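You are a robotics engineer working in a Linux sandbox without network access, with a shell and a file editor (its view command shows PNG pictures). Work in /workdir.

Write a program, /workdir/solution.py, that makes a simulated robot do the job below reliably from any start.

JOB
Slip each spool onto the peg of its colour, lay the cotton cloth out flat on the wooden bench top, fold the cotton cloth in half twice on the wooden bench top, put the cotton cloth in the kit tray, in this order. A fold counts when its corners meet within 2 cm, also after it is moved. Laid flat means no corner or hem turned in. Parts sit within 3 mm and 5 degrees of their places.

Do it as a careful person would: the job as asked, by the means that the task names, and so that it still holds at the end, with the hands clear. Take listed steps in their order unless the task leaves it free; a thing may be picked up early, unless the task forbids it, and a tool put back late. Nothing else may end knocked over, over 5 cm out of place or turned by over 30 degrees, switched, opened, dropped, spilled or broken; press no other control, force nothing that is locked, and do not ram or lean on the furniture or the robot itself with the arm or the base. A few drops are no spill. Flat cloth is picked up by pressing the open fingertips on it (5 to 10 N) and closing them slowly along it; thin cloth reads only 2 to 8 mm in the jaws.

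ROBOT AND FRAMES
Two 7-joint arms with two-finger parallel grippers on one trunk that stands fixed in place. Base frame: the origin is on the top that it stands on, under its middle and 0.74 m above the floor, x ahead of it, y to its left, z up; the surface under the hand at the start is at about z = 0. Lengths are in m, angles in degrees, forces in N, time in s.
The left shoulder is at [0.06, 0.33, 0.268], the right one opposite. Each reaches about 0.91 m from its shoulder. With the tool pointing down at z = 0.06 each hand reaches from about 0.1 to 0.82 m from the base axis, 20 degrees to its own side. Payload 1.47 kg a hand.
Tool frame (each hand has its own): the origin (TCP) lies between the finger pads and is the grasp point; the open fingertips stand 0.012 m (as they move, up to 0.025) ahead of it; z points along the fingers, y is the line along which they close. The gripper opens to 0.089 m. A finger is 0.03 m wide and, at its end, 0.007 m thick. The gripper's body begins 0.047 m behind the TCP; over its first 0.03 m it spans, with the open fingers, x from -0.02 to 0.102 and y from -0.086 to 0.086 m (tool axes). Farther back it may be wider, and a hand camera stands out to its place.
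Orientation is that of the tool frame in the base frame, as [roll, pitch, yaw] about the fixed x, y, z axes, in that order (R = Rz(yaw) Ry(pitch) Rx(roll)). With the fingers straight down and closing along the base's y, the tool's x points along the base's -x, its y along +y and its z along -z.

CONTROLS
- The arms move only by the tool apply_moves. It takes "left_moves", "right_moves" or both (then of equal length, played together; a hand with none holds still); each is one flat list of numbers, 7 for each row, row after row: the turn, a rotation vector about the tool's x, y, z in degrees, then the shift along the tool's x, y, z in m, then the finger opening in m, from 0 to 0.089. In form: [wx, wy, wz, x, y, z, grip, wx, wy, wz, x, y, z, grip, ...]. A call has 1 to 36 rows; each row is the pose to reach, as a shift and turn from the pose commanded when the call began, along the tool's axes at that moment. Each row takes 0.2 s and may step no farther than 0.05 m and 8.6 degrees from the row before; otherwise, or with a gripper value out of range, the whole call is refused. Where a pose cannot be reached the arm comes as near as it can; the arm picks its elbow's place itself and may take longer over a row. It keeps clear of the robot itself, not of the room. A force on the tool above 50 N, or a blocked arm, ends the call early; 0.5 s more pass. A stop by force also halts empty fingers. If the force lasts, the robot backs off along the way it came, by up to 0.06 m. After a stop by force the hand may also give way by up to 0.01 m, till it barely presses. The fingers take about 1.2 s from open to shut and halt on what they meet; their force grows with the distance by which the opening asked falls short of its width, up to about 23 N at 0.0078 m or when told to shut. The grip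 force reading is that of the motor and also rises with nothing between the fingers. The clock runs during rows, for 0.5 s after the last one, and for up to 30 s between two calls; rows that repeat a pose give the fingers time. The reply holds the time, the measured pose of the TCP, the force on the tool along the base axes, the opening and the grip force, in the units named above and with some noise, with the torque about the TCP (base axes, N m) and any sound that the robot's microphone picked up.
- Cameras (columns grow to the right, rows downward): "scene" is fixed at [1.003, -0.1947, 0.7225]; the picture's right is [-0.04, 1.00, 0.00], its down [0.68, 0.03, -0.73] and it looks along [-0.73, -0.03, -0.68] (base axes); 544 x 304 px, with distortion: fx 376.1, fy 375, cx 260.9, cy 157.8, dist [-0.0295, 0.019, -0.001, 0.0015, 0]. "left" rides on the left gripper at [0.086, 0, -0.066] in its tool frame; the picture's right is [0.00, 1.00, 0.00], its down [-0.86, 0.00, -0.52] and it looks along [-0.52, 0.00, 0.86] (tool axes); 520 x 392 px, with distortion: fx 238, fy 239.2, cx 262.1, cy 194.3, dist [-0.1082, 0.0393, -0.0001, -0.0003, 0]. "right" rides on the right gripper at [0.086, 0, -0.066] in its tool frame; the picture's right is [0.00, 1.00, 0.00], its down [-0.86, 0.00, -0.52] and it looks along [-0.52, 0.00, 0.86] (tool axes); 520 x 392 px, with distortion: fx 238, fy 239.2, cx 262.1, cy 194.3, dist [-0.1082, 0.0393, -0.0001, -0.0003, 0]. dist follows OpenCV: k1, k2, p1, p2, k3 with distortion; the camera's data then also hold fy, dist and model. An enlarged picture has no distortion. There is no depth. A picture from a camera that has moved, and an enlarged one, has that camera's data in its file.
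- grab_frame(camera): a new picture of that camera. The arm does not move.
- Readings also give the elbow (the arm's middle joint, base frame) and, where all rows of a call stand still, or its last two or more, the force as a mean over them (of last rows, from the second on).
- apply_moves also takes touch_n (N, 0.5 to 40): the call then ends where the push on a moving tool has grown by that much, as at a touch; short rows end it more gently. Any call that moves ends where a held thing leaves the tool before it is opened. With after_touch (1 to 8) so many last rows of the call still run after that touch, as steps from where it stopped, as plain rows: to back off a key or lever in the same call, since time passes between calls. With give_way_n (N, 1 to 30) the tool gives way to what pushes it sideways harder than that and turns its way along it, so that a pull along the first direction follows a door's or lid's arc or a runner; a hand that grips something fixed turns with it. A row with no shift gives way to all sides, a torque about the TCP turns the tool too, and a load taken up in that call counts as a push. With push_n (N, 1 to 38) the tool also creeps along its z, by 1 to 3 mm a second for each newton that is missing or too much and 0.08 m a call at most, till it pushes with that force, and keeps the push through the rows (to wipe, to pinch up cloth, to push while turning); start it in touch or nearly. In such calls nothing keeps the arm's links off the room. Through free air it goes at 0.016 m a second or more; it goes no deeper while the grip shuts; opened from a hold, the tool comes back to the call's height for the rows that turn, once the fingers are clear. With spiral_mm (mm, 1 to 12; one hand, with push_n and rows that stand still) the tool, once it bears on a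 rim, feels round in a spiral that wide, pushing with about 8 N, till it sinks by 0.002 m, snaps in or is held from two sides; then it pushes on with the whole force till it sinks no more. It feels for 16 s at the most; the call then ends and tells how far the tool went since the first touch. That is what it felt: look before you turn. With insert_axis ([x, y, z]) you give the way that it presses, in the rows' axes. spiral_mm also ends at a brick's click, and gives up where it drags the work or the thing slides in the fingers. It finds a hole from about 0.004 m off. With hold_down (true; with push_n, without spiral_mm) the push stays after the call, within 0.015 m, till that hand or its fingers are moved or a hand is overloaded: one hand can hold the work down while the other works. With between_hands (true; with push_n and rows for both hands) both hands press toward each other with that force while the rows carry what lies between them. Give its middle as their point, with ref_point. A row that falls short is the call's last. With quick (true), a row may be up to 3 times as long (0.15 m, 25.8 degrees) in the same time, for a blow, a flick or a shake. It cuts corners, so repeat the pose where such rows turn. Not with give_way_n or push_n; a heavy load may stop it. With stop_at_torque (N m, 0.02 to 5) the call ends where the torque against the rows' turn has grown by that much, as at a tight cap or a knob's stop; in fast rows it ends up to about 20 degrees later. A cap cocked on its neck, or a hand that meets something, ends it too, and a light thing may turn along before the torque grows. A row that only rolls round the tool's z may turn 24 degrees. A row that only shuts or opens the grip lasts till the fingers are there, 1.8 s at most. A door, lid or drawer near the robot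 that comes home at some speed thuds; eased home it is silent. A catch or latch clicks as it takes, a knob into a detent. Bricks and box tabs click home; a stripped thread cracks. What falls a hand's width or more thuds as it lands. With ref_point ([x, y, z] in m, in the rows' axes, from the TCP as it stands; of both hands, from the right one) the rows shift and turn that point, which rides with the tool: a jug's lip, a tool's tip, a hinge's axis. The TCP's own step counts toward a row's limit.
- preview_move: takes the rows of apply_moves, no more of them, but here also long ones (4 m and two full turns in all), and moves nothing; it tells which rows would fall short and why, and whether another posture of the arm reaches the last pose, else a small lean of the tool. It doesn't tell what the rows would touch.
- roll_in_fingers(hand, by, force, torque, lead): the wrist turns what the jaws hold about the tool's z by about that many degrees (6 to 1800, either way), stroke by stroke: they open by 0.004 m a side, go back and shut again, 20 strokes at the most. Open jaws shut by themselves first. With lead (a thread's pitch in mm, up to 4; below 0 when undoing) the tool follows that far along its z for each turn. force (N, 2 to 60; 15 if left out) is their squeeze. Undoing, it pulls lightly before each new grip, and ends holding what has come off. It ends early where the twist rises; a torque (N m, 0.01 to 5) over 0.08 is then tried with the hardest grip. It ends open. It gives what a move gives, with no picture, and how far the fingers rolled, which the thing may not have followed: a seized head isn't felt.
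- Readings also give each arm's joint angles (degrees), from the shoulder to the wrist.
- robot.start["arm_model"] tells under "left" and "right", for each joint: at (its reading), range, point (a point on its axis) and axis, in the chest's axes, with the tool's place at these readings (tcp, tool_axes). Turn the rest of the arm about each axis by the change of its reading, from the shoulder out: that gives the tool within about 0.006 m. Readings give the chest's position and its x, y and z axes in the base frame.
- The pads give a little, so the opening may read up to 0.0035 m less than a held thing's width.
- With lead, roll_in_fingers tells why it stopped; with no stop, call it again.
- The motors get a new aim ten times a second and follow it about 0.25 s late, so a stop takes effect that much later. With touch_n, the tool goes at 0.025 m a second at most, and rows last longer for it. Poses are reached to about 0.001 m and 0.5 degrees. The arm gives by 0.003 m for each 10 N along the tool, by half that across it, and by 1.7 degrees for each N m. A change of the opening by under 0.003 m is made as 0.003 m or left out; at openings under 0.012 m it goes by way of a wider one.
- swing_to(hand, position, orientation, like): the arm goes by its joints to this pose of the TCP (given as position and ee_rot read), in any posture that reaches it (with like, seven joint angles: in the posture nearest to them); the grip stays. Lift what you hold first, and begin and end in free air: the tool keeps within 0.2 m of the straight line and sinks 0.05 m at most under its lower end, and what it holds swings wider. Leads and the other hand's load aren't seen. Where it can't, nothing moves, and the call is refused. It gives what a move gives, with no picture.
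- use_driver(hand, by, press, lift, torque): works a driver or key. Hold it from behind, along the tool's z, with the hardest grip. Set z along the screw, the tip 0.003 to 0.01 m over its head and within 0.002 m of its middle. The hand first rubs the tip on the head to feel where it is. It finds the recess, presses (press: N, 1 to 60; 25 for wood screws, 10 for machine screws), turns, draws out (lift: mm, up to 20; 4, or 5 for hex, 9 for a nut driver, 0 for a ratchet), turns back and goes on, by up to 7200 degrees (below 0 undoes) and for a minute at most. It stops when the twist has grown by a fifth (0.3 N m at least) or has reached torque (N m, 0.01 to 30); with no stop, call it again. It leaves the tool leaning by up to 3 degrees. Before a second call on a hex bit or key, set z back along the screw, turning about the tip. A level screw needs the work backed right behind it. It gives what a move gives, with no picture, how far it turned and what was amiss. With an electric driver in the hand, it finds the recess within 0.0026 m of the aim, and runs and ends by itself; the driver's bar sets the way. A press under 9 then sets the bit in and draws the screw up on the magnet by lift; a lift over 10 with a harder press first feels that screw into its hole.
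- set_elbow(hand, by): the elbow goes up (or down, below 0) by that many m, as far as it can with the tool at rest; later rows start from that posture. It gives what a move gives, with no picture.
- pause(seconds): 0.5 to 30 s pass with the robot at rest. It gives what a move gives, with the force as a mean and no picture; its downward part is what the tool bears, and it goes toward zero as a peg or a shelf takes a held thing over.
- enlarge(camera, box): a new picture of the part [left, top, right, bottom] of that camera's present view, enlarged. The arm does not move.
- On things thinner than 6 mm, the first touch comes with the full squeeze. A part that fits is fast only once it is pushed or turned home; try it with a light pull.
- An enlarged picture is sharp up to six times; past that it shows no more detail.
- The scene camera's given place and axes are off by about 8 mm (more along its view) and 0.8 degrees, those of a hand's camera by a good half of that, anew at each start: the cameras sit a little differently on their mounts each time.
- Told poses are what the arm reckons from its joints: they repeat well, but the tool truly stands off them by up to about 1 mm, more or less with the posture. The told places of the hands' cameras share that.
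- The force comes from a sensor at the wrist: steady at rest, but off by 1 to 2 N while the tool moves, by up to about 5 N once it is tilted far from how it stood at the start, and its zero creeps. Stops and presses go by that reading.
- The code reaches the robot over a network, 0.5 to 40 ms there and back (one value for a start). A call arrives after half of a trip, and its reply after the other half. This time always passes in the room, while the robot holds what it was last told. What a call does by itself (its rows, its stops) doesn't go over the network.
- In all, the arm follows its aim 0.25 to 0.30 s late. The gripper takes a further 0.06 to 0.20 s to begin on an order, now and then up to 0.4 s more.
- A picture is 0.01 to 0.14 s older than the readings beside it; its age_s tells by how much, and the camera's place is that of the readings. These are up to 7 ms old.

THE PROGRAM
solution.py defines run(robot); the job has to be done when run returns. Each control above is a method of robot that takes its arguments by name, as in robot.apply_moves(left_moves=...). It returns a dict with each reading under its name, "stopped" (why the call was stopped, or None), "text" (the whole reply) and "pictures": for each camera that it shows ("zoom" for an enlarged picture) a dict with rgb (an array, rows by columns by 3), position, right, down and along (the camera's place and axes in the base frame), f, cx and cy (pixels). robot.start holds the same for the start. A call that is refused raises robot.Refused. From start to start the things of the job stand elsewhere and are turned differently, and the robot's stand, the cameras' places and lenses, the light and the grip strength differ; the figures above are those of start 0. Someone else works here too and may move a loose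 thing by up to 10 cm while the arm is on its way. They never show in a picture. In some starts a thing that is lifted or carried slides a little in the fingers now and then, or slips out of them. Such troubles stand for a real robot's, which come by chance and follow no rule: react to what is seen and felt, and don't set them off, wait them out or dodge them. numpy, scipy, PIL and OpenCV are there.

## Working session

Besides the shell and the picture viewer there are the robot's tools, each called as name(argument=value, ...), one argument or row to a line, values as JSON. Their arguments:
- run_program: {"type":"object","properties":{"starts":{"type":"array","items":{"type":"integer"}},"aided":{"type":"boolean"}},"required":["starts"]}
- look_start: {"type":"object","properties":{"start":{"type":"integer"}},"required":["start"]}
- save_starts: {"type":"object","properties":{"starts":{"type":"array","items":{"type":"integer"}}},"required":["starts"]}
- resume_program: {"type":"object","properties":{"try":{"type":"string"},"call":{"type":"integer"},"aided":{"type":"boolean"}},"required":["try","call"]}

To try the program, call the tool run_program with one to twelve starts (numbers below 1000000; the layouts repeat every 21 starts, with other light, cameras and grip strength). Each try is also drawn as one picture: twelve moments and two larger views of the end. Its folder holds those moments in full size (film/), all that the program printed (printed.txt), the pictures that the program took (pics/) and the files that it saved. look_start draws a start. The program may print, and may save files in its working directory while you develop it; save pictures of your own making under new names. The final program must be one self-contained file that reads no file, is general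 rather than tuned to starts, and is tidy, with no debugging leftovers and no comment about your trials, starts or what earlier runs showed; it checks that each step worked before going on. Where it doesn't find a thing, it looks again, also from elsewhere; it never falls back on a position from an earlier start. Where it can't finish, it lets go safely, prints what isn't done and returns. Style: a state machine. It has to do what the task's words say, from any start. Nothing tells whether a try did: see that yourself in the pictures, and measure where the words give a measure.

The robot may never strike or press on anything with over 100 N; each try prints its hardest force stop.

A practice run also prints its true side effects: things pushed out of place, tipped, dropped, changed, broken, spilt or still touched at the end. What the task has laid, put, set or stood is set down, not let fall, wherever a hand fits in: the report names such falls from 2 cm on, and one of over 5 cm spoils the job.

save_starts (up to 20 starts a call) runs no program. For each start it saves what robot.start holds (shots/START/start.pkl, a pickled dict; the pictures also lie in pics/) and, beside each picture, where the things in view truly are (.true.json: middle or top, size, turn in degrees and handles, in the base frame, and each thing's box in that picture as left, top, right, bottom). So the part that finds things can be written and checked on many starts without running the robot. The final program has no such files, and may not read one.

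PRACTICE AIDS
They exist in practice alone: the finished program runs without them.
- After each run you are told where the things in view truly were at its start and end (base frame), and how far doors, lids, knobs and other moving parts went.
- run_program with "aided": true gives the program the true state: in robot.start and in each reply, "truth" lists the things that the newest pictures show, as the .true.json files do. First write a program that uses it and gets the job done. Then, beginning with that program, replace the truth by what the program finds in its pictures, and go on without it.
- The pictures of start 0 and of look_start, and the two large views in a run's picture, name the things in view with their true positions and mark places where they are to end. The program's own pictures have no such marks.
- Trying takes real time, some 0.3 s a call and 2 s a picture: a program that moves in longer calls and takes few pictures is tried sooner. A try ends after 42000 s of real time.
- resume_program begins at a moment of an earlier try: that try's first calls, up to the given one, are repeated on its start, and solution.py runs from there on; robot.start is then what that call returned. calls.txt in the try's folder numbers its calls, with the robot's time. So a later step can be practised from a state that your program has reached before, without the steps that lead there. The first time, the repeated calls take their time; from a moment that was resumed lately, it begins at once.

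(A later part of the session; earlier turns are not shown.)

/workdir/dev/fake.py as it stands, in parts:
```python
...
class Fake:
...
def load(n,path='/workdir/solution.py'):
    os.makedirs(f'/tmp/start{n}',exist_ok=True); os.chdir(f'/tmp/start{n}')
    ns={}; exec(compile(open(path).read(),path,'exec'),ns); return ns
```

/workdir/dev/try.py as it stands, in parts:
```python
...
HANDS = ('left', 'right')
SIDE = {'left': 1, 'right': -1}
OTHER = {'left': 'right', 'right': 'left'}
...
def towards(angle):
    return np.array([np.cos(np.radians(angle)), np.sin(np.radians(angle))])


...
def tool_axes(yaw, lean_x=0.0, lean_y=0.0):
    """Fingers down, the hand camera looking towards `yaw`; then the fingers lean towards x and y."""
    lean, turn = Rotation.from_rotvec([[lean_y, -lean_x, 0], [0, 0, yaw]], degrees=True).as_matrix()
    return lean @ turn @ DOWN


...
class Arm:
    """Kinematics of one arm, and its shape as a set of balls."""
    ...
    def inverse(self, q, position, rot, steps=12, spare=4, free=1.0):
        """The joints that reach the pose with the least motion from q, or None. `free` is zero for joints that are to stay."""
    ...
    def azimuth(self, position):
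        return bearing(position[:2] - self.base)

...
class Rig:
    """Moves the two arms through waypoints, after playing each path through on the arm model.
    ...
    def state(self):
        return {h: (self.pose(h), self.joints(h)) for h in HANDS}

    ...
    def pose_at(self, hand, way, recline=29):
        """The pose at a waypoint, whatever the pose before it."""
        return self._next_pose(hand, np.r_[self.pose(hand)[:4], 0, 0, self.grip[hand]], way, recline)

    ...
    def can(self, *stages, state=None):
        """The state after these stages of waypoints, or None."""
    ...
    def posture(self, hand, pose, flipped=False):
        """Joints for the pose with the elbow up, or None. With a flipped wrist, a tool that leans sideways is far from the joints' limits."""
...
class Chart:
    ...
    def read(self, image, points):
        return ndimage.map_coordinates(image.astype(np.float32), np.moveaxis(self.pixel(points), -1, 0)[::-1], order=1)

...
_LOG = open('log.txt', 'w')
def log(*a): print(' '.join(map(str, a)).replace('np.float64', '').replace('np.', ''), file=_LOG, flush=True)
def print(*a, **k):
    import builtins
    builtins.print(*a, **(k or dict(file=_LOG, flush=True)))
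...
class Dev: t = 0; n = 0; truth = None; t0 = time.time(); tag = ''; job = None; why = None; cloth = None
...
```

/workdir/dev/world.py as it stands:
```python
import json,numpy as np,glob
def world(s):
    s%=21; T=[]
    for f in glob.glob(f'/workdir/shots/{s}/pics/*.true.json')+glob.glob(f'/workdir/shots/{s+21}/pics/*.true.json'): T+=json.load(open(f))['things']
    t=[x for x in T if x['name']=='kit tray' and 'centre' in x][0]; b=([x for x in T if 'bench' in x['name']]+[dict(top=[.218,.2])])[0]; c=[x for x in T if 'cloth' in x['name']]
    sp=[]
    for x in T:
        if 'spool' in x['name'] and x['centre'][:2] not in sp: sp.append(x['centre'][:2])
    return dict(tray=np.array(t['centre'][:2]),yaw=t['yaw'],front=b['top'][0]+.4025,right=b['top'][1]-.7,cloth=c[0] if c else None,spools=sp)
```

View /workdir/dev/v.png

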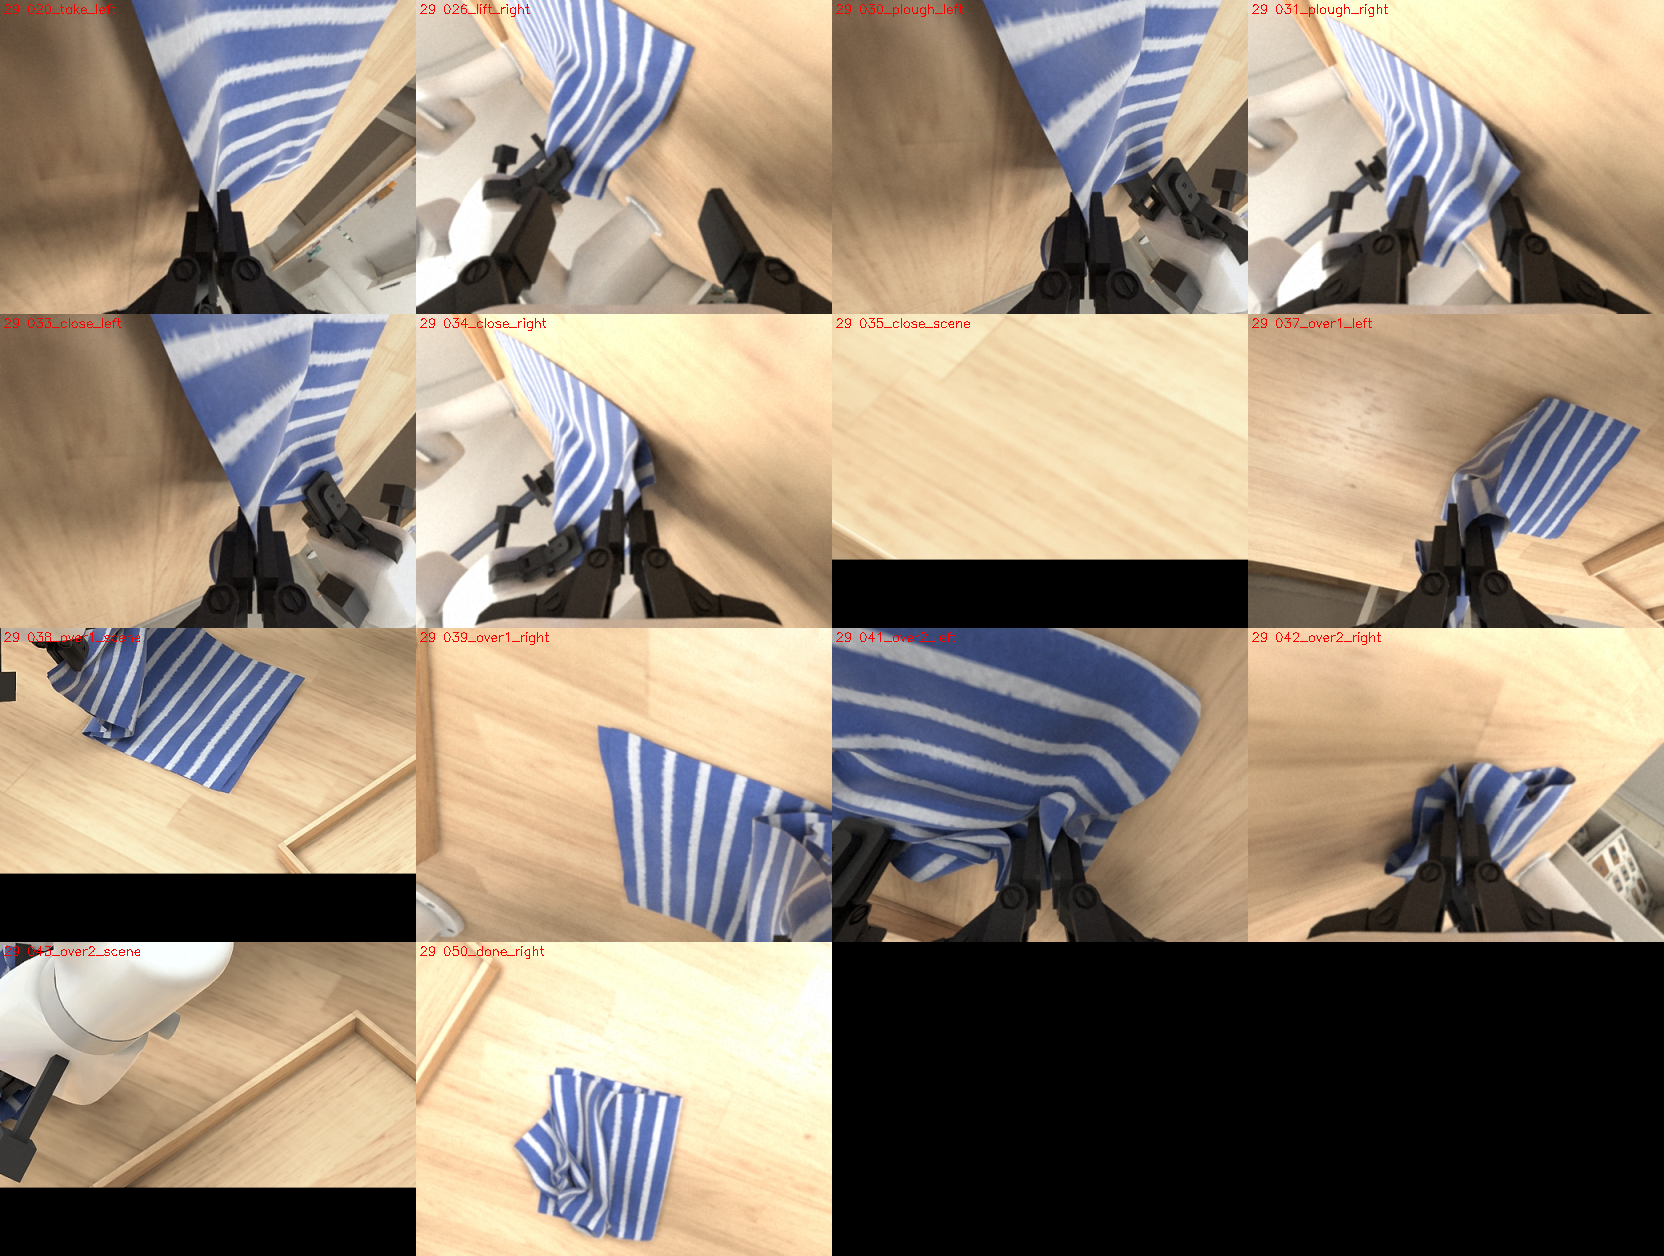

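```bash
cd /workdir; grep -h "TRUE inspect1" runs/027_*/log.txt | cut -c1-200 | head; python3 - <<'E'
import json,glob
for s in (0,6,8,15):
    f=glob.glob(f'shots/{s}/pics/*scene*.true.json')[0]
    d=json.load(open(f))
    for t in (d if isinstance(d,list) else d.get('things',d)):
        if 'spool' in str(t.get('name')): continue
        print(s,{k:v for k,v in t.items() if k not in('box',)})
E
ls runs/031_start29/film; cat dev/build.sh dev/dry.py dev/fake.py
```

```text
TRUE inspect1 call 187 [[195, -24, 2], [522, -161, 4], [529, -162, 1], [200, -29, 1]] open 0.52 top 0.007 spread [8, 361]
TRUE inspect1 call 208 [[206, -26, 1], [522, -152, 4], [536, -153, 1], [204, -24, 1]] open 0.5 top 0.019 spread [14, 356]
TRUE inspect1 call 291 [[197, -29, 2], [524, -157, 5], [529, -162, 1], [197, -29, 1]] open 0.52 top 0.006 spread [8, 358]
TRUE inspect1 call 312 [[210, -42, 2], [527, -156, 5], [543, -160, 1], [211, -41, 1]] open 0.5 top 0.013 spread [17, 353]
TRUE inspect1 call 333 [[214, -39, 2], [529, -159, 5], [546, -164, 1], [215, -39, 1]] open 0.5 top 0.014 spread [18, 355]
TRUE inspect1 call 354 [[224, -44, 2], [529, -157, 5], [555, -160, 1], [223, -44, 1]] open 0.49 top 0.018 spread [26, 352]
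TRUE inspect1 call 151 [[181, -3, 3], [508, -140, 4], [513, -139, 1], [194, -7, 1]] open 0.51 top 0.005 spread [14, 359]
TRUE inspect1 call 172 [[190, -10, 1], [501, -138, 4], [516, -136, 1], [198, -10, 1]] open 0.5 top 0.015 spread [15, 350]
TRUE inspect1 call 193 [[216, -39, 3], [490, -142, 4], [499, -142, 1], [212, -22, 1]] open 0.48 top 0.032 spread [18, 311]
TRUE inspect1 call 244 [[182, -1, 1], [511, -139, 1], [511, -137, 2], [186, 0, 2]] open 0.51 top 0.01 spread [4, 357]
0 {'name': 'cotton cloth', 'centre': [0.206, -0.63, 0.023], 'corners': [[0.32, -0.574, 0.016], [0.171, -0.518, 0.004], [0.118, -0.717, 0.009], [0.274, -0.714, 0.016]], 'top_z': 0.07, 'own_corners': [[0.118, -0.717, 0.009], [0.224, -0.697, 0.001], [0.267, -0.711, 0.032], [0.175, -0.555, 0.001]], 'lies_open': 0.27}
0 {'name': 'wooden bench top', 'top': [0.217, -0.12, 0.0], 'size': [1.4, 0.805], 'yaw': 90.0}
0 {'name': 'kit tray', 'top': [0.444, 0.057, 0.006], 'size': [0.25, 0.247], 'yaw': 166.0}
0 {'name': 'kit tray', 'centre': [0.437, 0.026, 0.025], 'size': [0.262, 0.322, 0.05], 'yaw': 166.0, 'tilt': 0, 'foot_top_z': [0.0, 0.05]}
6 {'name': 'cotton cloth', 'centre': [0.23, -0.342, 0.025], 'corners': [[0.334, -0.342, 0.001], [0.298, -0.239, 0.025], [0.159, -0.228, 0.001], [0.2, -0.465, 0.016]], 'top_z': 0.082, 'own_corners': [[0.204, -0.465, 0.001], [0.276, -0.387, 0.001], [0.287, -0.361, 0.003], [0.178, -0.259, 0.001]], 'lies_open': 0.24}
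6 {'name': 'wooden bench top', 'top': [0.167, 0.18, 0.0], 'size': [1.4, 0.805], 'yaw': 90.0}
6 {'name': 'kit tray', 'top': [0.352, 0.318, 0.006], 'size': [0.25, 0.247], 'yaw': -30.0}
6 {'name': 'kit tray', 'centre': [0.368, 0.345, 0.025], 'size': [0.262, 0.322, 0.05], 'yaw': -30.0, 'tilt': 0, 'foot_top_z': [0.0, 0.05]}
8 {'name': 'cotton cloth', 'centre': [0.264, -0.358, 0.026], 'corners': [[0.396, -0.385, 0.001], [0.358, -0.26, 0.004], [0.171, -0.267, 0.003], [0.21, -0.464, 0.01]], 'top_z': 0.082, 'own_corners': [[0.221, -0.457, 0.001], [0.3, -0.385, 0.001], [0.396, -0.385, 0.001], [0.187, -0.276, 0.001]], 'lies_open': 0.27}
8 {'name': 'wooden bench top', 'top': [0.217, 0.18, 0.0], 'size': [1.4, 0.805], 'yaw': 90.0}
8 {'name': 'kit tray', 'top': [0.356, 0.313, 0.006], 'size': [0.25, 0.247], 'yaw': -22.0}
8 {'name': 'kit tray', 'centre': [0.368, 0.342, 0.025], 'size': [0.262, 0.322, 0.05], 'yaw': -22.0, 'tilt': 0, 'foot_top_z': [0.0, 0.05]}
15 {'name': 'cotton cloth', 'centre': [0.278, -0.383, 0.021], 'corners': [[0.382, -0.313, 0.002], [0.282, -0.247, 0.001], [0.177, -0.444, 0.001], [0.342, -0.483, 0.012]], 'top_z': 0.063, 'own_corners': [[0.177, -0.444, 0.001], [0.288, -0.44, 0.003], [0.342, -0.483, 0.012], [0.278, -0.264, 0.001]], 'lies_open': 0.23}
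15 {'name': 'wooden bench top', 'top': [0.168, 0.13, 0.0], 'size': [1.4, 0.805], 'yaw': 90.0}
15 {'name': 'kit tray', 'top': [0.338, 0.261, 0.006], 'size': [0.25, 0.247], 'yaw': 22.0}
15 {'name': 'kit tray', 'centre': [0.326, 0.29, 0.025], 'size': [0.262, 0.322, 0.05], 'yaw': 22.0, 'tilt': 0, 'foot_top_z': [0.0, 0.05]}
00_236s.png
01_236s.png
02_249s.png
03_249s.png
04_262s.png
05_262s.png
06_279s.png
07_279s.png
08_297s.png
09_297s.png
10_312s.png
11_312s.png
#!/bin/bash
# build.sh        -> dev/try.py (with hooks) ; build.sh dev -> solution.py with hooks ; build.sh final -> solution.py without
cd /workdir; cat src/*.py dev/hooks.py $2 > dev/try.py
[ "$1" = dev ] && cp dev/try.py solution.py
[ "$1" = final ] && cat src/*.py > solution.py
true
import os; os.environ['OMP_NUM_THREADS']=os.environ['OPENBLAS_NUM_THREADS']='1'
import sys,time; sys.path.insert(0,'/workdir/dev')
from fake import *
cv2.setNumThreads(1)
n=int(sys.argv[1]); ns=load(n,'/workdir/dev/try.py'); f=Fake(n,ns); t=time.time(); ns['run'](f); L=open('log.txt').read().splitlines()
short={'survey':'V','mount_spools':'M','inspect':'.','spread':'S','smooth':'s','fold_once':'1','fold_twice':'2','stow':'T','finish':'F'}
print(n,''.join(short[l.split()[1]] if l.startswith('STATE') else '!' if l.startswith('TROUBLE') else 'd' if l.startswith('DRAW (True') else '' for l in L),'sim',f.r['time_s'],'cpu',round(time.time()-t),L[-1],*[l[:330] for l in L if l.startswith('TROUBLE')][:1])
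# kinematic stand-in for the robot with a crude renderer and a scripted cloth, to catch errors offline
import pickle,numpy as np,json,glob,os,sys,cv2
from scipy.spatial.transform import Rotation
from world import world
WOOD=np.array([205.,171,140]); HANDS=('left','right')
def tinted(t,g): return WOOD*g*np.exp([t[0],0,t[1]])
def tw(a): return np.array([np.cos(np.radians(a)),np.sin(np.radians(a))])
def perp(v): return np.array([-v[1],v[0]])
def unit(v): return v/np.linalg.norm(v)
class Fake:
    class Refused(Exception): pass
    def __init__(s,n,ns):
        s.start=pickle.load(open(f'/workdir/shots/{n}/start.pkl','rb')); s.ns=ns; s.w=w=world(n); s.rng=np.random.default_rng(n)
        s.r=dict(s.start); s.r['pictures']={}
        s.arm={h:ns['Arm'](h,s.start['arm_model'][h],np.array(s.start['chest position'])) for h in HANDS}
        t=cv2.GaussianBlur(s.rng.normal(size=(1200,1200)).astype(np.float32),(0,0),2.0); s.tex=1+0.035*t/t.std()
        u=tw(w['yaw']); v=perp(u); s.cols=list(ns['COLOURS'].values())
        s.pegs=[w['tray']+0.1275*v+a*u for a in (.09,.03,-.03,-.09)]
        sp=[]
        for p in w['spools']:
            if all(np.linalg.norm(np.subtract(p,q))>0.02 for q in sp): sp.append(np.array(p))
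        s.spools=sp; s.held={h:None for h in HANDS}; s.lays=0; s.closed={}
        c=np.array(w['cloth']['own_corners'])[:,:2]; s.hem(c[2],c[3],0.13); s.log=[]
    def hem(s,a,b,depth):
        e=unit(b-a); n=perp(e); s.poly=np.array([a,b,b+n*0.06,(a+b)/2+n*depth*0.8,a+n*0.06]); s.origin=(a+b)/2; s.e=e
    def rect(s,c,t,L,W,e,origin):
        p=perp(t); s.poly=np.array([c+t*L/2*i+p*W/2*j for i,j in ((1,-1),(1,1),(-1,1),(-1,-1))]); s.e=e; s.origin=origin
    def R(s,h): return Rotation.from_euler('xyz',s.r[h+'_ee_rot'],degrees=True).as_matrix()
    def P(s,h): return np.array(s.r[h+'_position'])
    def _set(s,h,p,R,q):
        s.r[h+'_position']=list(p); s.r[h+'_ee_rot']=list(Rotation.from_matrix(R).as_euler('xyz',degrees=True)); s.r[h+'_joint angles']=list(q)
    def swing_to(s,hand,position,orientation,like):
        s._set(hand,position,Rotation.from_euler('xyz',orientation,degrees=True).as_matrix(),like); s.r['time_s']=round(s.r['time_s']+3.5,1); return dict(s.r)
    def apply_moves(s,left_moves=None,right_moves=None,**o):
        tag=s.ns['Dev'].tag; before={h:(s.P(h),s.R(h)) for h in HANDS}; released=[]
        if left_moves and right_moves: assert len(left_moves)==len(right_moves)
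        for h,m in (('left',left_moves),('right',right_moves)):
            if m is None: continue
            m=np.array(m).reshape(-1,7); p0=s.P(h); R0=s.R(h); q=np.array(s.r[h+'_joint angles']); pp,Rp=p0,R0; assert len(m)<=36
            if tag=='spread' and h=='left' and o.get('touch_n',9)<2: m=m.copy(); d=np.linalg.norm(p0-s.P('right')); m[:,3:6]*=(0.329-d)/(0.345-d)
            for row in m:
                p=p0+R0@row[3:6]; R=R0@Rotation.from_rotvec(row[:3],degrees=True).as_matrix()
                assert np.linalg.norm(p-pp)<=0.05 and s.ns['turn_between'](R,Rp)<=8.6,('row too long',np.linalg.norm(p-pp),s.ns['turn_between'](R,Rp))
                q2=s.arm[h].inverse(q,p,R,steps=30,spare=0); q=q if q2 is None else q2; pp,Rp=p,R
            s._set(h,p,R,q); g=m[-1,6]; pad=(p+0.012*R[:,2])
            if g==0 and s.held[h] is None:
                k=[i for i,x in enumerate(s.spools) if np.linalg.norm(x-pad[:2])<0.01]
                s.held[h]=k[0] if k and tag=='mount_spools' else 'cloth'; s.closed[h]=pad[:2]
            elif g>0.01 and s.held[h] is not None:
                if s.held[h]=='cloth': released.append(h)
                else: s.spools[s.held[h]]=(before[h][0]+0.012*before[h][1][:,2])[:2]
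                s.held[h]=None
            s.r[h+'_width']=g if s.held[h] is None else 0.004 if s.held[h]=='cloth' else 0.033; s.r[h+'_gripper_force']=22 if g==0 else 0
            if tag=='smooth' and 'push_n' in o and h=='left': c,t=s.flat; s.rect(c,t,0.355,0.355,perp(t),c)
        if released:
            mid=np.mean([before[h][0][:2] for h in released],axis=0); lean=unit(sum(before[h][1][:2,2] for h in released)+1e-9)
            e=unit(before['left'][0][:2]-before['right'][0][:2]); t=perp(e)*np.sign(perp(e)@lean)
            if tag=='spread' and len(released)==2:
                s.lays+=1; c=mid-0.1*t; s.flat=c,t; s.rect(c-0.018*t,t,0.319,0.355,e,c)
                if s.lays<int(os.environ.get('LAYS',1)): p=s.poly; s.poly=np.array([p[0],p[1]-0.06*perp(t),p[1]-0.06*t,p[2],p[3]])
            elif tag=='spread':
                a,b=s.poly[:2].copy(); d=mid-s.closed[released[0]]; near=np.linalg.norm(a-s.closed[released[0]])<np.linalg.norm(b-s.closed[released[0]])
                if near: a=a+d; b=a+unit(b-a)*min(np.linalg.norm(b-a),0.28)
                else: b=b+d; a=b+unit(a-b)*min(np.linalg.norm(b-a),0.28)
                s.hem(a,b,0.16)
            elif tag=='fold_once': t=-t; c=mid-0.088*t; s.rect(c,t,0.177,0.355,e*np.sign(s.e@(s.closed['left']-s.closed['right'])),c)
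            elif tag=='fold_twice':
                t=s.ns['Dev'].job.folding.lead; c=mid-0.082*t+0.009*e; s.rect(c,t,0.177,0.177,t,c)
            elif tag=='stow':
                d=s.ns['Dev'].job.place.tray.bay; t=tw(s.w['yaw']); s.rect(d,t,0.177,0.177,t,d)
        s.r['time_s']=round(s.r['time_s']+0.5+0.2*(len(left_moves or right_moves)//7),1); return dict(s.r)
    def pause(s,seconds): return dict(s.r)
    def camera(s,h):
        R=s.R(h); return dict(position=s.P(h)+R@[0.086,0,-0.066],right=R@[0,1,0.],down=R@[-0.8562,0,-0.5167],along=R@[-0.5167,0,0.8562],f=238.,cx=262.1,cy=194.3)
    def render(s,c):
        X,Y=np.meshgrid((np.arange(520)-c['cx'])/c['f'],(np.arange(392)-c['cy'])/c['f']); ray=X[...,None]*c['right']+Y[...,None]*c['down']+c['along']
        k=-1/np.minimum(ray[...,2:],-1e-3); at=lambda z:c['position'][:2]+ray[...,:2]*k*(c['position'][2]-z)
        p=at(0); on=(p[...,0]<s.w['front']+0.011)&(p[...,1]>s.w['right']-0.015); q=np.where(on[...,None],p,at(-0.74)); q=((q+1.2)/0.002).astype(np.float32)
        im=cv2.remap(s.tex,q[...,0],q[...,1],cv2.INTER_LINEAR,borderMode=cv2.BORDER_WRAP)[...,None]*WOOD
        def disc(x,r,z,col):
            d=at(z)-x; im[d[...,0]**2+d[...,1]**2<r*r]=col
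        for x,col in zip(s.pegs,s.cols): disc(x,0.021,0.007,tinted(col,0.5))
        p=at(0.003); inside=np.zeros(p.shape[:2],bool)
        for a,b in zip(s.poly,np.roll(s.poly,-1,0)):
            inside^=((a[1]>p[...,1])!=(b[1]>p[...,1]))&(p[...,0]<(b[0]-a[0])*(p[...,1]-a[1])/(b[1]-a[1]+1e-12)+a[0])
        white=np.cos(2*np.pi*((p-s.origin)@s.e-0.0045)/0.0236)>0.75
        im[inside]=tinted((-0.45,0.65),0.55); im[inside&white]=tinted((-0.2,0.25),1.1)
        for i,x in enumerate(s.spools):
            if i in s.held.values(): continue
            for z in (0.008,0.016,0.024,0.032,0.04): disc(x,0.015,z,tinted(s.cols[i],0.5))
            disc(x,0.017,0.048,tinted((-0.1,0.02),1.2)); disc(x,0.005,0.048,WOOD*0.3)
        return dict(c,rgb=np.clip(cv2.GaussianBlur(im,(0,0),0.6)-4,0,255).astype(np.uint8))
    def grab_frame(s,camera): return dict(stopped=None,pictures={camera:s.render(s.camera(camera))})
    def enlarge(s,camera,box):
        c=s.camera(camera); k=520/(box[2]-box[0])/1.07; assert min(box)>=0 and box[2]<=520 and box[3]<=392
        c.update(f=238*k,cx=260+(c['cx']-(box[0]+box[2])/2)*k,cy=196+(c['cy']-(box[1]+box[3])/2)*k); return dict(stopped=None,pictures={'zoom':s.render(c)})
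def load(n,path='/workdir/solution.py'):
    os.makedirs(f'/tmp/start{n}',exist_ok=True); os.chdir(f'/tmp/start{n}')
    ns={}; exec(compile(open(path).read(),path,'exec'),ns); return ns
```

View /workdir/runs/031_start29/film.png

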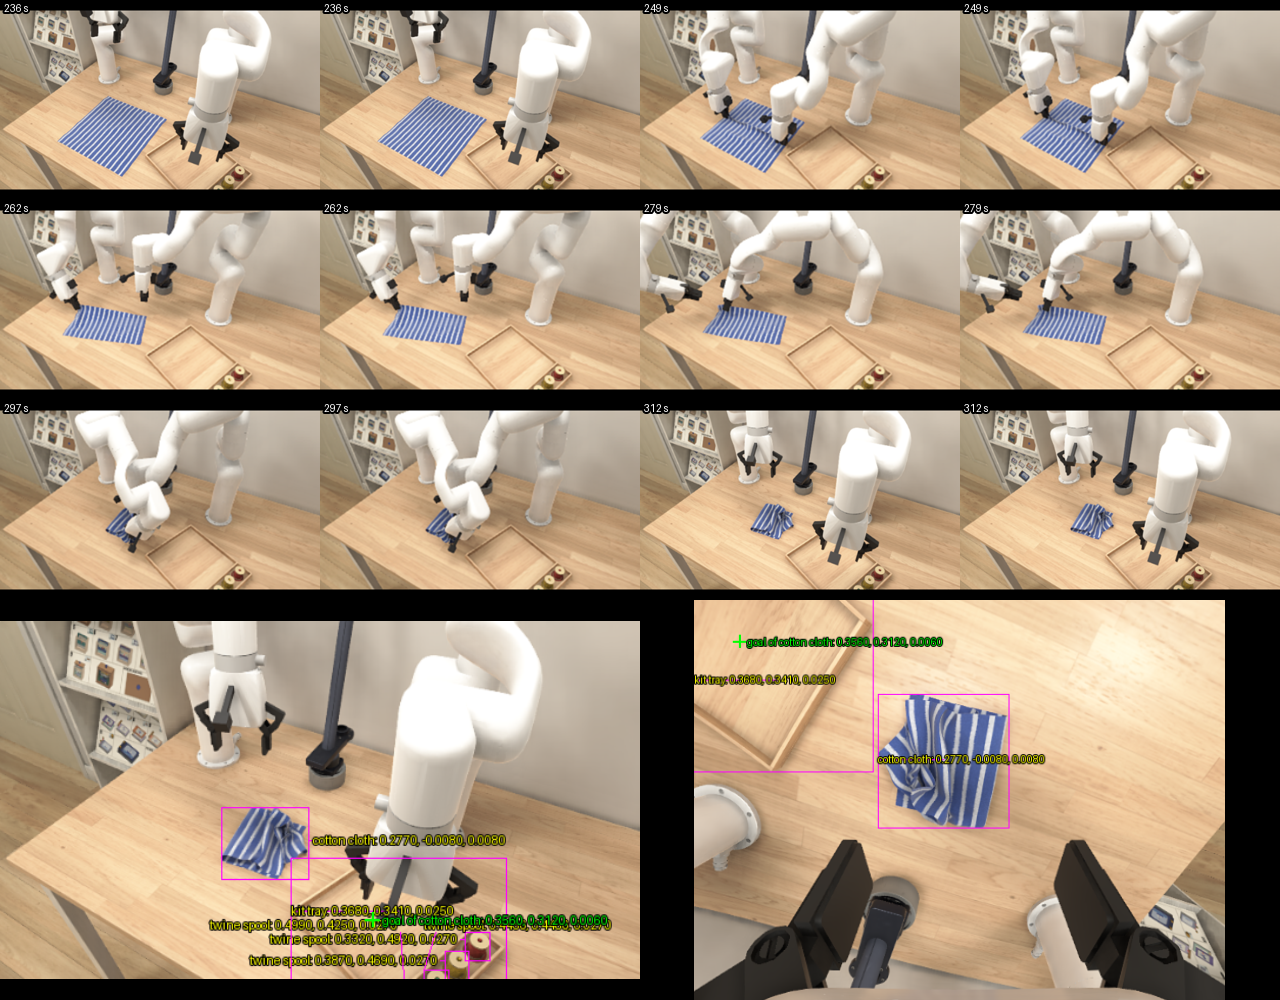

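```bash
cd /workdir; cat dev/world.py; cat > dev/kinO.py <<'E'
import os; os.environ['OMP_NUM_THREADS']=os.environ['OPENBLAS_NUM_THREADS']='1'
import sys; sys.path.insert(0,'/workdir/dev')
from fake import *
ns=load(8,'/workdir/dev/try.py'); globals().update(ns)
f=Fake(8,ns); rig=Rig(f); rig.right_edge=-0.47
def face(hand,spot,tilt,roll,toe,grip,**more):
    yaw,lean=180-SIDE[hand]*(roll+toe),tilt*towards(-SIDE[hand]*(90+toe))
    return dict(p=np.array(spot)-0.0245*tool_axes(yaw,*lean)[:,2],yaw=yaw,lean=lean,grip=grip,**more)
def post(hand,way,j5,j6,j7):
    pose=rig.pose_at(hand,way); arm=rig.arm[hand]; rot=tool_axes(*pose[3:6]); wrist=pose[:3]-Arm.LENGTH*rot[:,2]
    q=arm.inverse([-SIDE[hand]*arm.azimuth(wrist),40,0,90,j5,j6,j7],pose[:3],rot,steps=40,free=np.arange(7)!=2)
    return pose,q
for front in (0.62,0.57):
  for yc in (0,-0.06,-0.12,-0.2,-0.28):
    for tilt,toe,tend in ((55,8,50),(50,0,40)):
      for hand in HANDS:
        out=[]
        for j5,j6,j7 in ((70,55,-60),(-70,55,60),(-110,-55,120),(110,-55,-120),(110,-55,120),(-110,-55,-120)):
            y=yc+SIDE[hand]*0.069
            pose,q=post(hand,face(hand,[front+0.017,y,-0.005],tilt,0,toe,0.06),j5,j6,j7)
            if q is None or any(np.abs(q-o).max()<5 for o in out): continue
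            out.append(q)
            st=rig.state(); st[hand]=(pose,q); o=OTHER[hand]; pp=np.array([0.2,SIDE[o]*0.7,0.3,SIDE[o]*70+180,0,0,0]); st[o]=(pp,rig.posture(o,pp))
            txt=[]
            for k in np.linspace(0,1,9):
                w=face(hand,[front+0.017-k*0.34,y,0.015+0.15*(1-abs(2*k-1))],tilt+(tend-tilt)*k,180*k,toe*(1-k),0.0)
                s2=rig.can({hand:w},state=st)
                if not s2: txt.append(f'FAIL {k} {Dev.why[:5]}'); break
                st=s2
            print(front,yc,tilt,hand,q.round().astype(int).tolist(),'->',st[hand][1].round().astype(int).tolist(),*txt)
E
dev/build.sh x; python3 dev/kinO.py 2>&1 | sed 's/np.float64//g' | cut -c1-230
```

```text
import json,numpy as np,glob
def world(s):
    s%=21; T=[]
    for f in glob.glob(f'/workdir/shots/{s}/pics/*.true.json')+glob.glob(f'/workdir/shots/{s+21}/pics/*.true.json'): T+=json.load(open(f))['things']
    t=[x for x in T if x['name']=='kit tray' and 'centre' in x][0]; b=([x for x in T if 'bench' in x['name']]+[dict(top=[.218,.2])])[0]; c=[x for x in T if 'cloth' in x['name']]
    sp=[]
    for x in T:
        if 'spool' in x['name'] and x['centre'][:2] not in sp: sp.append(x['centre'][:2])
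    return dict(tray=np.array(t['centre'][:2]),yaw=t['yaw'],front=b['top'][0]+.4025,right=b['top'][1]-.7,cloth=c[0] if c else None,spools=sp)
```

```bash
cd /workdir; sed -i 's/^f=Fake(8,ns); rig=Rig(f)/f=Fake(8,ns); rig=ns["Rig"](f)/' dev/kinO.py; python3 - <<'E'
s=open('/workdir/dev/kinO.py').read()
s=s.replace("            if q is None or any","            if q is None and yc==0 and front==0.62 and tilt==55: print(hand,j5,j6,j7,Dev.why)\n            if q is None or any")
open('/workdir/dev/kinO.py','w').write(s)
E
python3 dev/kinO.py 2>&1 | sed 's/np.float64//g' | cut -c1-230; python3 - <<'E'
import pickle
s=pickle.load(open('/workdir/shots/8/start.pkl','rb'))
print(s['arm_model']['left'])
E
```

```text
{'at': [-52.81, -32.21, 41.89, 133.67, 21.87, 72.81, 157.79], 'range': [[-175.0, 175.0], [-116.0, 118.0], [-175.0, 175.0], [-3.0, 181.0], [-175.0, 175.0], [-95.0, 178.0], [-175.0, 175.0]], 'point': [[0.06, 0.33, 0.0], [0.06, 0.33, 0.0], [-0.0344, 0.2056, 0.2479], [0.0135, 0.2107, 0.2688], [0.3466, 0.3169, 0.2357], [0.3466, 0.3169, 0.2357], [0.4167, 0.3458, 0.1385]], 'axis': [[0.0, 0.0, -1.0], [-0.7966, 0.6045, 0.0], [0.3222, 0.4246, -0.8461], [-0.2515, 0.9, 0.3559], [-0.8827, -0.3642, 0.2972], [-0.3813, 0.9245, 0.0003], [0.0016, 0.0003, 1.0]], 'slides': [False, False, False, False, False, False, False], 'tcp': [0.4164, 0.3458, -0.0113], 'tool_axes': [[-1.0, -0.0035, 0.0016], [-0.0035, 1.0, -0.0003], [-0.0016, -0.0003, -1.0]]}
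```

```bash
cd /workdir; sed -i 's/globals().update(ns)/globals().update({k:v for k,v in ns.items() if k not in ("print","__name__")})/; /tilt==55: print/d' dev/kinO.py; python3 dev/kinO.py 2>&1 | sed 's/np.float64//g' | cut -c1-230
```

```text
0.62 0 55 left [7, 54, 0, 85, 64, 65, -43] -> [5, 1, 8, 142, 71, 55, -155] FAIL 0.75 ('IK', 'left', [0.397, 0.088, 0.118], [-0.03, -0.78, -0.62], [5.0, 1.0, 8.0, 142.0, 71.0, 55.0, -155.0])
0.62 0 55 right [7, 54, 0, 85, 64, 65, -43] -> [5, 1, 8, 142, 71, 55, -155] FAIL 0.75 ('IK', 'right', [0.397, -0.088, 0.118], [-0.03, 0.78, -0.62], [5.0, 1.0, 8.0, 142.0, 71.0, 55.0, -155.0])
0.62 0 50 left [9, 48, 0, 94, 68, 55, -41] -> [12, -3, 7, 143, 66, 46, -145] FAIL 0.75 ('IK', 'left', [0.382, 0.086, 0.108], [0.0, -0.68, -0.74], [13.0, -4.0, 8.0, 148.0, 71.0, 43.0, -164.0])
0.62 0 50 right [9, 48, 0, 94, 68, 55, -41] -> [12, -3, 7, 143, 66, 46, -145] FAIL 0.75 ('IK', 'right', [0.382, -0.086, 0.108], [0.0, 0.68, -0.74], [13.0, -4.0, 8.0, 148.0, 71.0, 43.0, -164.0])
0.62 -0.06 55 left [12, 55, 0, 82, 67, 62, -40] -> [14, 4, 10, 138, 77, 49, -153] FAIL 0.75 ('IK', 'left', [0.397, 0.028, 0.118], [-0.03, -0.78, -0.62], [14.0, 4.0, 10.0, 138.0, 77.0, 49.0, -153.0])
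0.62 -0.06 55 right [0, 53, 0, 85, 60, 69, -45] -> [-4, 0, 7, 143, 65, 61, -158] FAIL 0.75 ('IK', 'right', [0.397, -0.148, 0.118], [-0.03, 0.78, -0.62], [-4.0, -0.0, 7.0, 143.0, 65.0, 61.0, -158.0])
0.62 -0.06 50 left [15, 50, 0, 91, 71, 51, -38] -> [22, 1, 11, 145, 79, 35, -171] FAIL 0.875 ('IK', 'left', [0.354, 0.025, 0.083], [0.0, -0.66, -0.75], [22.0, 1.0, 11.0, 145.0, 79.0, 35.0, -171.0])
0.62 -0.06 50 right [3, 47, 0, 95, 64, 58, -43] -> [3, -5, 6, 145, 61, 52, -148] FAIL 0.75 ('IK', 'right', [0.382, -0.146, 0.108], [0.0, 0.68, -0.74], [4.0, -7.0, 6.0, 151.0, 64.0, 49.0, -167.0])
0.62 -0.12 55 left [18, 58, 0, 77, 70, 59, -37] -> [21, 8, 11, 133, 81, 43, -150] FAIL 0.75 ('IK', 'left', [0.397, -0.032, 0.118], [-0.03, -0.78, -0.62], [21.0, 8.0, 11.0, 133.0, 81.0, 43.0, -150.0])
0.62 -0.12 55 right [-6, 54, 0, 84, 56, 73, -47] -> [-13, 0, 6, 142, 58, 66, -161] FAIL 0.75 ('IK', 'right', [0.397, -0.208, 0.118], [-0.03, 0.78, -0.62], [-13.0, 0.0, 6.0, 142.0, 58.0, 66.0, -161.0])
0.62 -0.12 50 left [21, 53, 0, 86, 73, 48, -34] -> [29, 6, 13, 139, 83, 29, -167] FAIL 0.875 ('IK', 'left', [0.354, -0.035, 0.083], [0.0, -0.66, -0.75], [29.0, 6.0, 13.0, 139.0, 83.0, 29.0, -167.0])
0.62 -0.12 50 right [-4, 47, 0, 94, 60, 62, -45] -> [-7, -6, 5, 145, 55, 58, -152] FAIL 0.75 ('IK', 'right', [0.382, -0.206, 0.108], [0.0, 0.68, -0.74], [-6.0, -7.0, 5.0, 151.0, 57.0, 55.0, -171.0])
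0.62 -0.2 55 left [25, 64, 0, 67, 71, 56, -30] -> [30, 16, 12, 124, 84, 36, -146] FAIL 0.75 ('IK', 'left', [0.383, -0.112, 0.105], [-0.03, -0.78, -0.63], [31.0, 16.0, 14.0, 127.0, 92.0, 32.0, -168.0])
0.62 -0.2 55 right [-14, 56, 0, 79, 51, 79, -48] -> [-22, 18, 5, 118, 49, 76, -115] FAIL 0.5 ('gap', (-0.009), 'arms', (0.491), [5, 5])
0.62 -0.2 50 left [28, 58, 0, 75, 73, 45, -26] -> [36, 15, 15, 128, 83, 22, -161] FAIL 0.875 ('IK', 'left', [0.354, -0.115, 0.083], [0.0, -0.66, -0.75], [36.0, 15.0, 15.0, 128.0, 83.0, 22.0, -161.0])
0.62 -0.2 50 right [-12, 49, 0, 91, 54, 67, -46] -> [-18, 12, 4, 124, 48, 68, -110] FAIL 0.5 ('gap', (-0.005), 'arms', (0.483), [5, 5])
0.62 -0.28 55 left [31, 75, 0, 49, 68, 54, -19] -> [36, 25, 15, 112, 83, 29, -139] FAIL 0.75 ('IK', 'left', [0.383, -0.192, 0.105], [-0.03, -0.78, -0.63], [36.0, 25.0, 17.0, 115.0, 91.0, 25.0, -162.0])
0.62 -0.28 55 right [-21, 62, 0, 69, 46, 86, -48] -> [-31, 23, 6, 111, 42, 82, -118] FAIL 0.5 ('gap', (-0.009), 'arms', (0.513), [4, 2])
0.62 -0.28 50 left [34, 68, 0, 59, 68, 43, -15] -> [39, 25, 20, 116, 74, 16, -149] FAIL 0.875 ('IK', 'left', [0.354, -0.195, 0.083], [0.0, -0.66, -0.75], [39.0, 25.0, 20.0, 116.0, 74.0, 16.0, -149.0])
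0.62 -0.28 50 right [-20, 53, 0, 83, 49, 74, -47] -> [-28, 16, 5, 117, 42, 74, -113] FAIL 0.5 ('gap', (-0.02), 'arms', (0.498), [5, 4])
0.57 0 55 left [8, 46, 0, 99, 68, 62, -49] -> [9, -8, 7, 151, 74, 54, -156] FAIL 0.75 ('IK', 'left', [0.347, 0.088, 0.118], [-0.03, -0.78, -0.62], [9.0, -8.0, 7.0, 151.0, 74.0, 54.0, -156.0])
0.57 0 55 left [3, 85, 0, 37, -123, -76, 150] -> [-43, 30, 44, 144, -117, -35, -19] FAIL 0.875 ('gap', (-0.03), 'arms', (0.383), [27, 0])
0.57 0 55 right [8, 46, 0, 99, 68, 62, -49] -> [9, -8, 7, 151, 74, 54, -156] FAIL 0.75 ('IK', 'right', [0.347, -0.088, 0.118], [-0.03, 0.78, -0.62], [9.0, -8.0, 7.0, 151.0, 74.0, 54.0, -156.0])
0.57 0 55 right [3, 85, 0, 37, -123, -76, 150] -> [-43, 30, 44, 144, -117, -35, -19] FAIL 0.875 ('gap', (-0.03), 'arms', (0.383), [0, 23])
0.57 0 50 left [11, 41, 0, 106, 73, 52, -47] -> [16, -12, 6, 152, 69, 45, -144] FAIL 0.75 ('IK', 'left', [0.332, 0.086, 0.108], [0.0, -0.68, -0.74], [19.0, -13.0, 7.0, 157.0, 74.0, 41.0, -163.0])
0.57 0 50 left [2, 69, 0, 66, -119, -61, 143] -> [-32, 24, 39, 172, -62, -28, -117]
0.57 0 50 right [11, 41, 0, 106, 73, 52, -47] -> [16, -12, 6, 152, 69, 45, -144] FAIL 0.75 ('IK', 'right', [0.332, -0.086, 0.108], [0.0, 0.68, -0.74], [19.0, -13.0, 7.0, 157.0, 74.0, 41.0, -163.0])
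0.57 0 50 right [2, 69, 0, 66, -119, -61, 143] -> [-32, 24, 39, 172, -62, -28, -117]
0.57 -0.06 55 left [14, 48, 0, 96, 72, 59, -47] -> [18, -4, 9, 147, 82, 47, -154] FAIL 0.75 ('IK', 'left', [0.347, 0.028, 0.118], [-0.03, -0.78, -0.62], [18.0, -4.0, 9.0, 147.0, 82.0, 47.0, -154.0])
0.57 -0.06 55 right [1, 46, 0, 99, 63, 66, -51] -> [-1, -9, 5, 152, 66, 61, -159] FAIL 0.75 ('IK', 'right', [0.347, -0.148, 0.118], [-0.03, 0.78, -0.62], [-1.0, -9.0, 5.0, 152.0, 66.0, 61.0, -159.0])
0.57 -0.06 55 right [-3, 85, 0, 39, -125, -79, 146] -> [-59, 36, 44, 152, -127, -29, -49] FAIL 1.0 ('gap', (-0.024), 'arms', (0.426), [0, 23])
0.57 -0.06 50 left [17, 43, 0, 103, 76, 49, -44] -> [25, -7, 7, 147, 75, 38, -141] FAIL 0.75 ('IK', 'left', [0.332, 0.026, 0.108], [0.0, -0.68, -0.74], [28.0, -7.0, 9.0, 152.0, 81.0, 34.0, -161.0])
0.57 -0.06 50 left [8, 71, 0, 62, -118, -59, 148] -> [-9, 24, 35, 168, -46, -33, -113]
0.57 -0.06 50 right [4, 40, 0, 108, 68, 55, -49] -> [6, -15, 4, 154, 62, 52, -148] FAIL 0.75 ('IK', 'right', [0.332, -0.146, 0.108], [0.0, 0.68, -0.74], [9.0, -16.0, 4.0, 160.0, 66.0, 48.0, -166.0])
0.57 -0.06 50 right [-4, 69, 0, 67, -122, -65, 140] -> [-61, 30, 44, 168, -102, -18, -98]
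0.57 -0.12 55 left [20, 50, 0, 92, 75, 56, -43] -> [27, 2, 10, 141, 87, 41, -152] FAIL 0.75 ('IK', 'left', [0.347, -0.032, 0.118], [-0.03, -0.78, -0.62], [27.0, 2.0, 10.0, 141.0, 87.0, 41.0, -152.0])
0.57 -0.12 55 right [-6, 46, 0, 98, 58, 69, -53] -> [-11, -9, 3, 151, 58, 67, -162] FAIL 0.75 ('IK', 'right', [0.347, -0.208, 0.118], [-0.03, 0.78, -0.62], [-11.0, -9.0, 3.0, 151.0, 58.0, 67.0, -162.0])
0.57 -0.12 50 left [24, 45, 0, 98, 79, 46, -40] -> [36, 1, 12, 146, 90, 27, -170] FAIL 0.875 ('IK', 'left', [0.304, -0.035, 0.083], [0.0, -0.66, -0.75], [36.0, 1.0, 12.0, 146.0, 90.0, 27.0, -170.0])
0.57 -0.12 50 left [14, 75, 0, 52, -118, -57, 156] -> [-21, 29, 51, 133, -121, -19, 12] FAIL 0.875 ('gap', (-0.025), 'arms', (0.258), [21, 1])
0.57 -0.12 50 right [-3, 40, 0, 107, 63, 59, -51] -> [-4, -15, 2, 154, 55, 59, -152] FAIL 0.75 ('IK', 'right', [0.332, -0.206, 0.108], [0.0, 0.68, -0.74], [-3.0, -17.0, 1.0, 160.0, 57.0, 55.0, -170.0])
0.57 -0.12 50 right [-10, 70, 0, 64, -126, -69, 139] -> [-45, 18, 30, 143, -132, -46, -12] FAIL 0.875 ('gap', (-0.001), 'arms', (0.483), [1, 21])
0.57 -0.2 55 left [28, 55, 0, 83, 77, 52, -37] -> [36, 10, 11, 131, 92, 34, -149] FAIL 0.75 ('IK', 'left', [0.347, -0.112, 0.118], [-0.03, -0.78, -0.62], [36.0, 10.0, 11.0, 131.0, 92.0, 34.0, -149.0])
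0.57 -0.2 55 right [-14, 48, 0, 94, 52, 75, -54] -> [-23, 11, 4, 129, 49, 75, -119] FAIL 0.5 ('gap', (-0.012), 'arms', (0.481), [5, 5])
0.57 -0.2 50 left [31, 51, 0, 89, 80, 42, -34] -> [44, 11, 13, 134, 92, 20, -165] FAIL 0.875 ('IK', 'left', [0.304, -0.115, 0.083], [0.0, -0.66, -0.75], [44.0, 11.0, 13.0, 134.0, 92.0, 20.0, -165.0])
0.57 -0.2 50 right [-13, 41, 0, 104, 56, 64, -52] -> [-17, 16, 2, 126, 51, 65, -93] FAIL 0.375 ('gap', (-0.006), 'arms', (0.482), [5, 5])
0.57 -0.2 50 right [-17, 76, 0, 53, -131, -76, 140] -> [-42, 23, 23, 116, -143, -65, 48] FAIL 0.625 ('gap', (-0.0), 'arms', (0.513), [4, 2])
0.57 -0.28 55 left [34, 63, 0, 69, 76, 49, -29] -> [43, 20, 12, 118, 92, 27, -144] FAIL 0.75 ('IK', 'left', [0.333, -0.192, 0.105], [-0.03, -0.78, -0.63], [44.0, 21.0, 14.0, 121.0, 101.0, 24.0, -167.0])
0.57 -0.28 55 right [-22, 52, 0, 86, 46, 81, -54] -> [-29, 27, 4, 112, 43, 80, -99] FAIL 0.375 ('gap', (-0.01), 'arms', (0.513), [4, 2])
0.57 -0.28 50 left [38, 59, 0, 75, 77, 38, -24] -> [47, 21, 16, 121, 86, 14, -155] FAIL 0.875 ('IK', 'left', [0.304, -0.195, 0.083], [0.0, -0.66, -0.75], [47.0, 21.0, 16.0, 121.0, 86.0, 14.0, -155.0])
0.57 -0.28 50 right [-21, 45, 0, 97, 49, 70, -53] -> [-27, 20, 3, 119, 44, 71, -96] FAIL 0.375 ('gap', (-0.012), 'arms', (0.505), [5, 4])
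```

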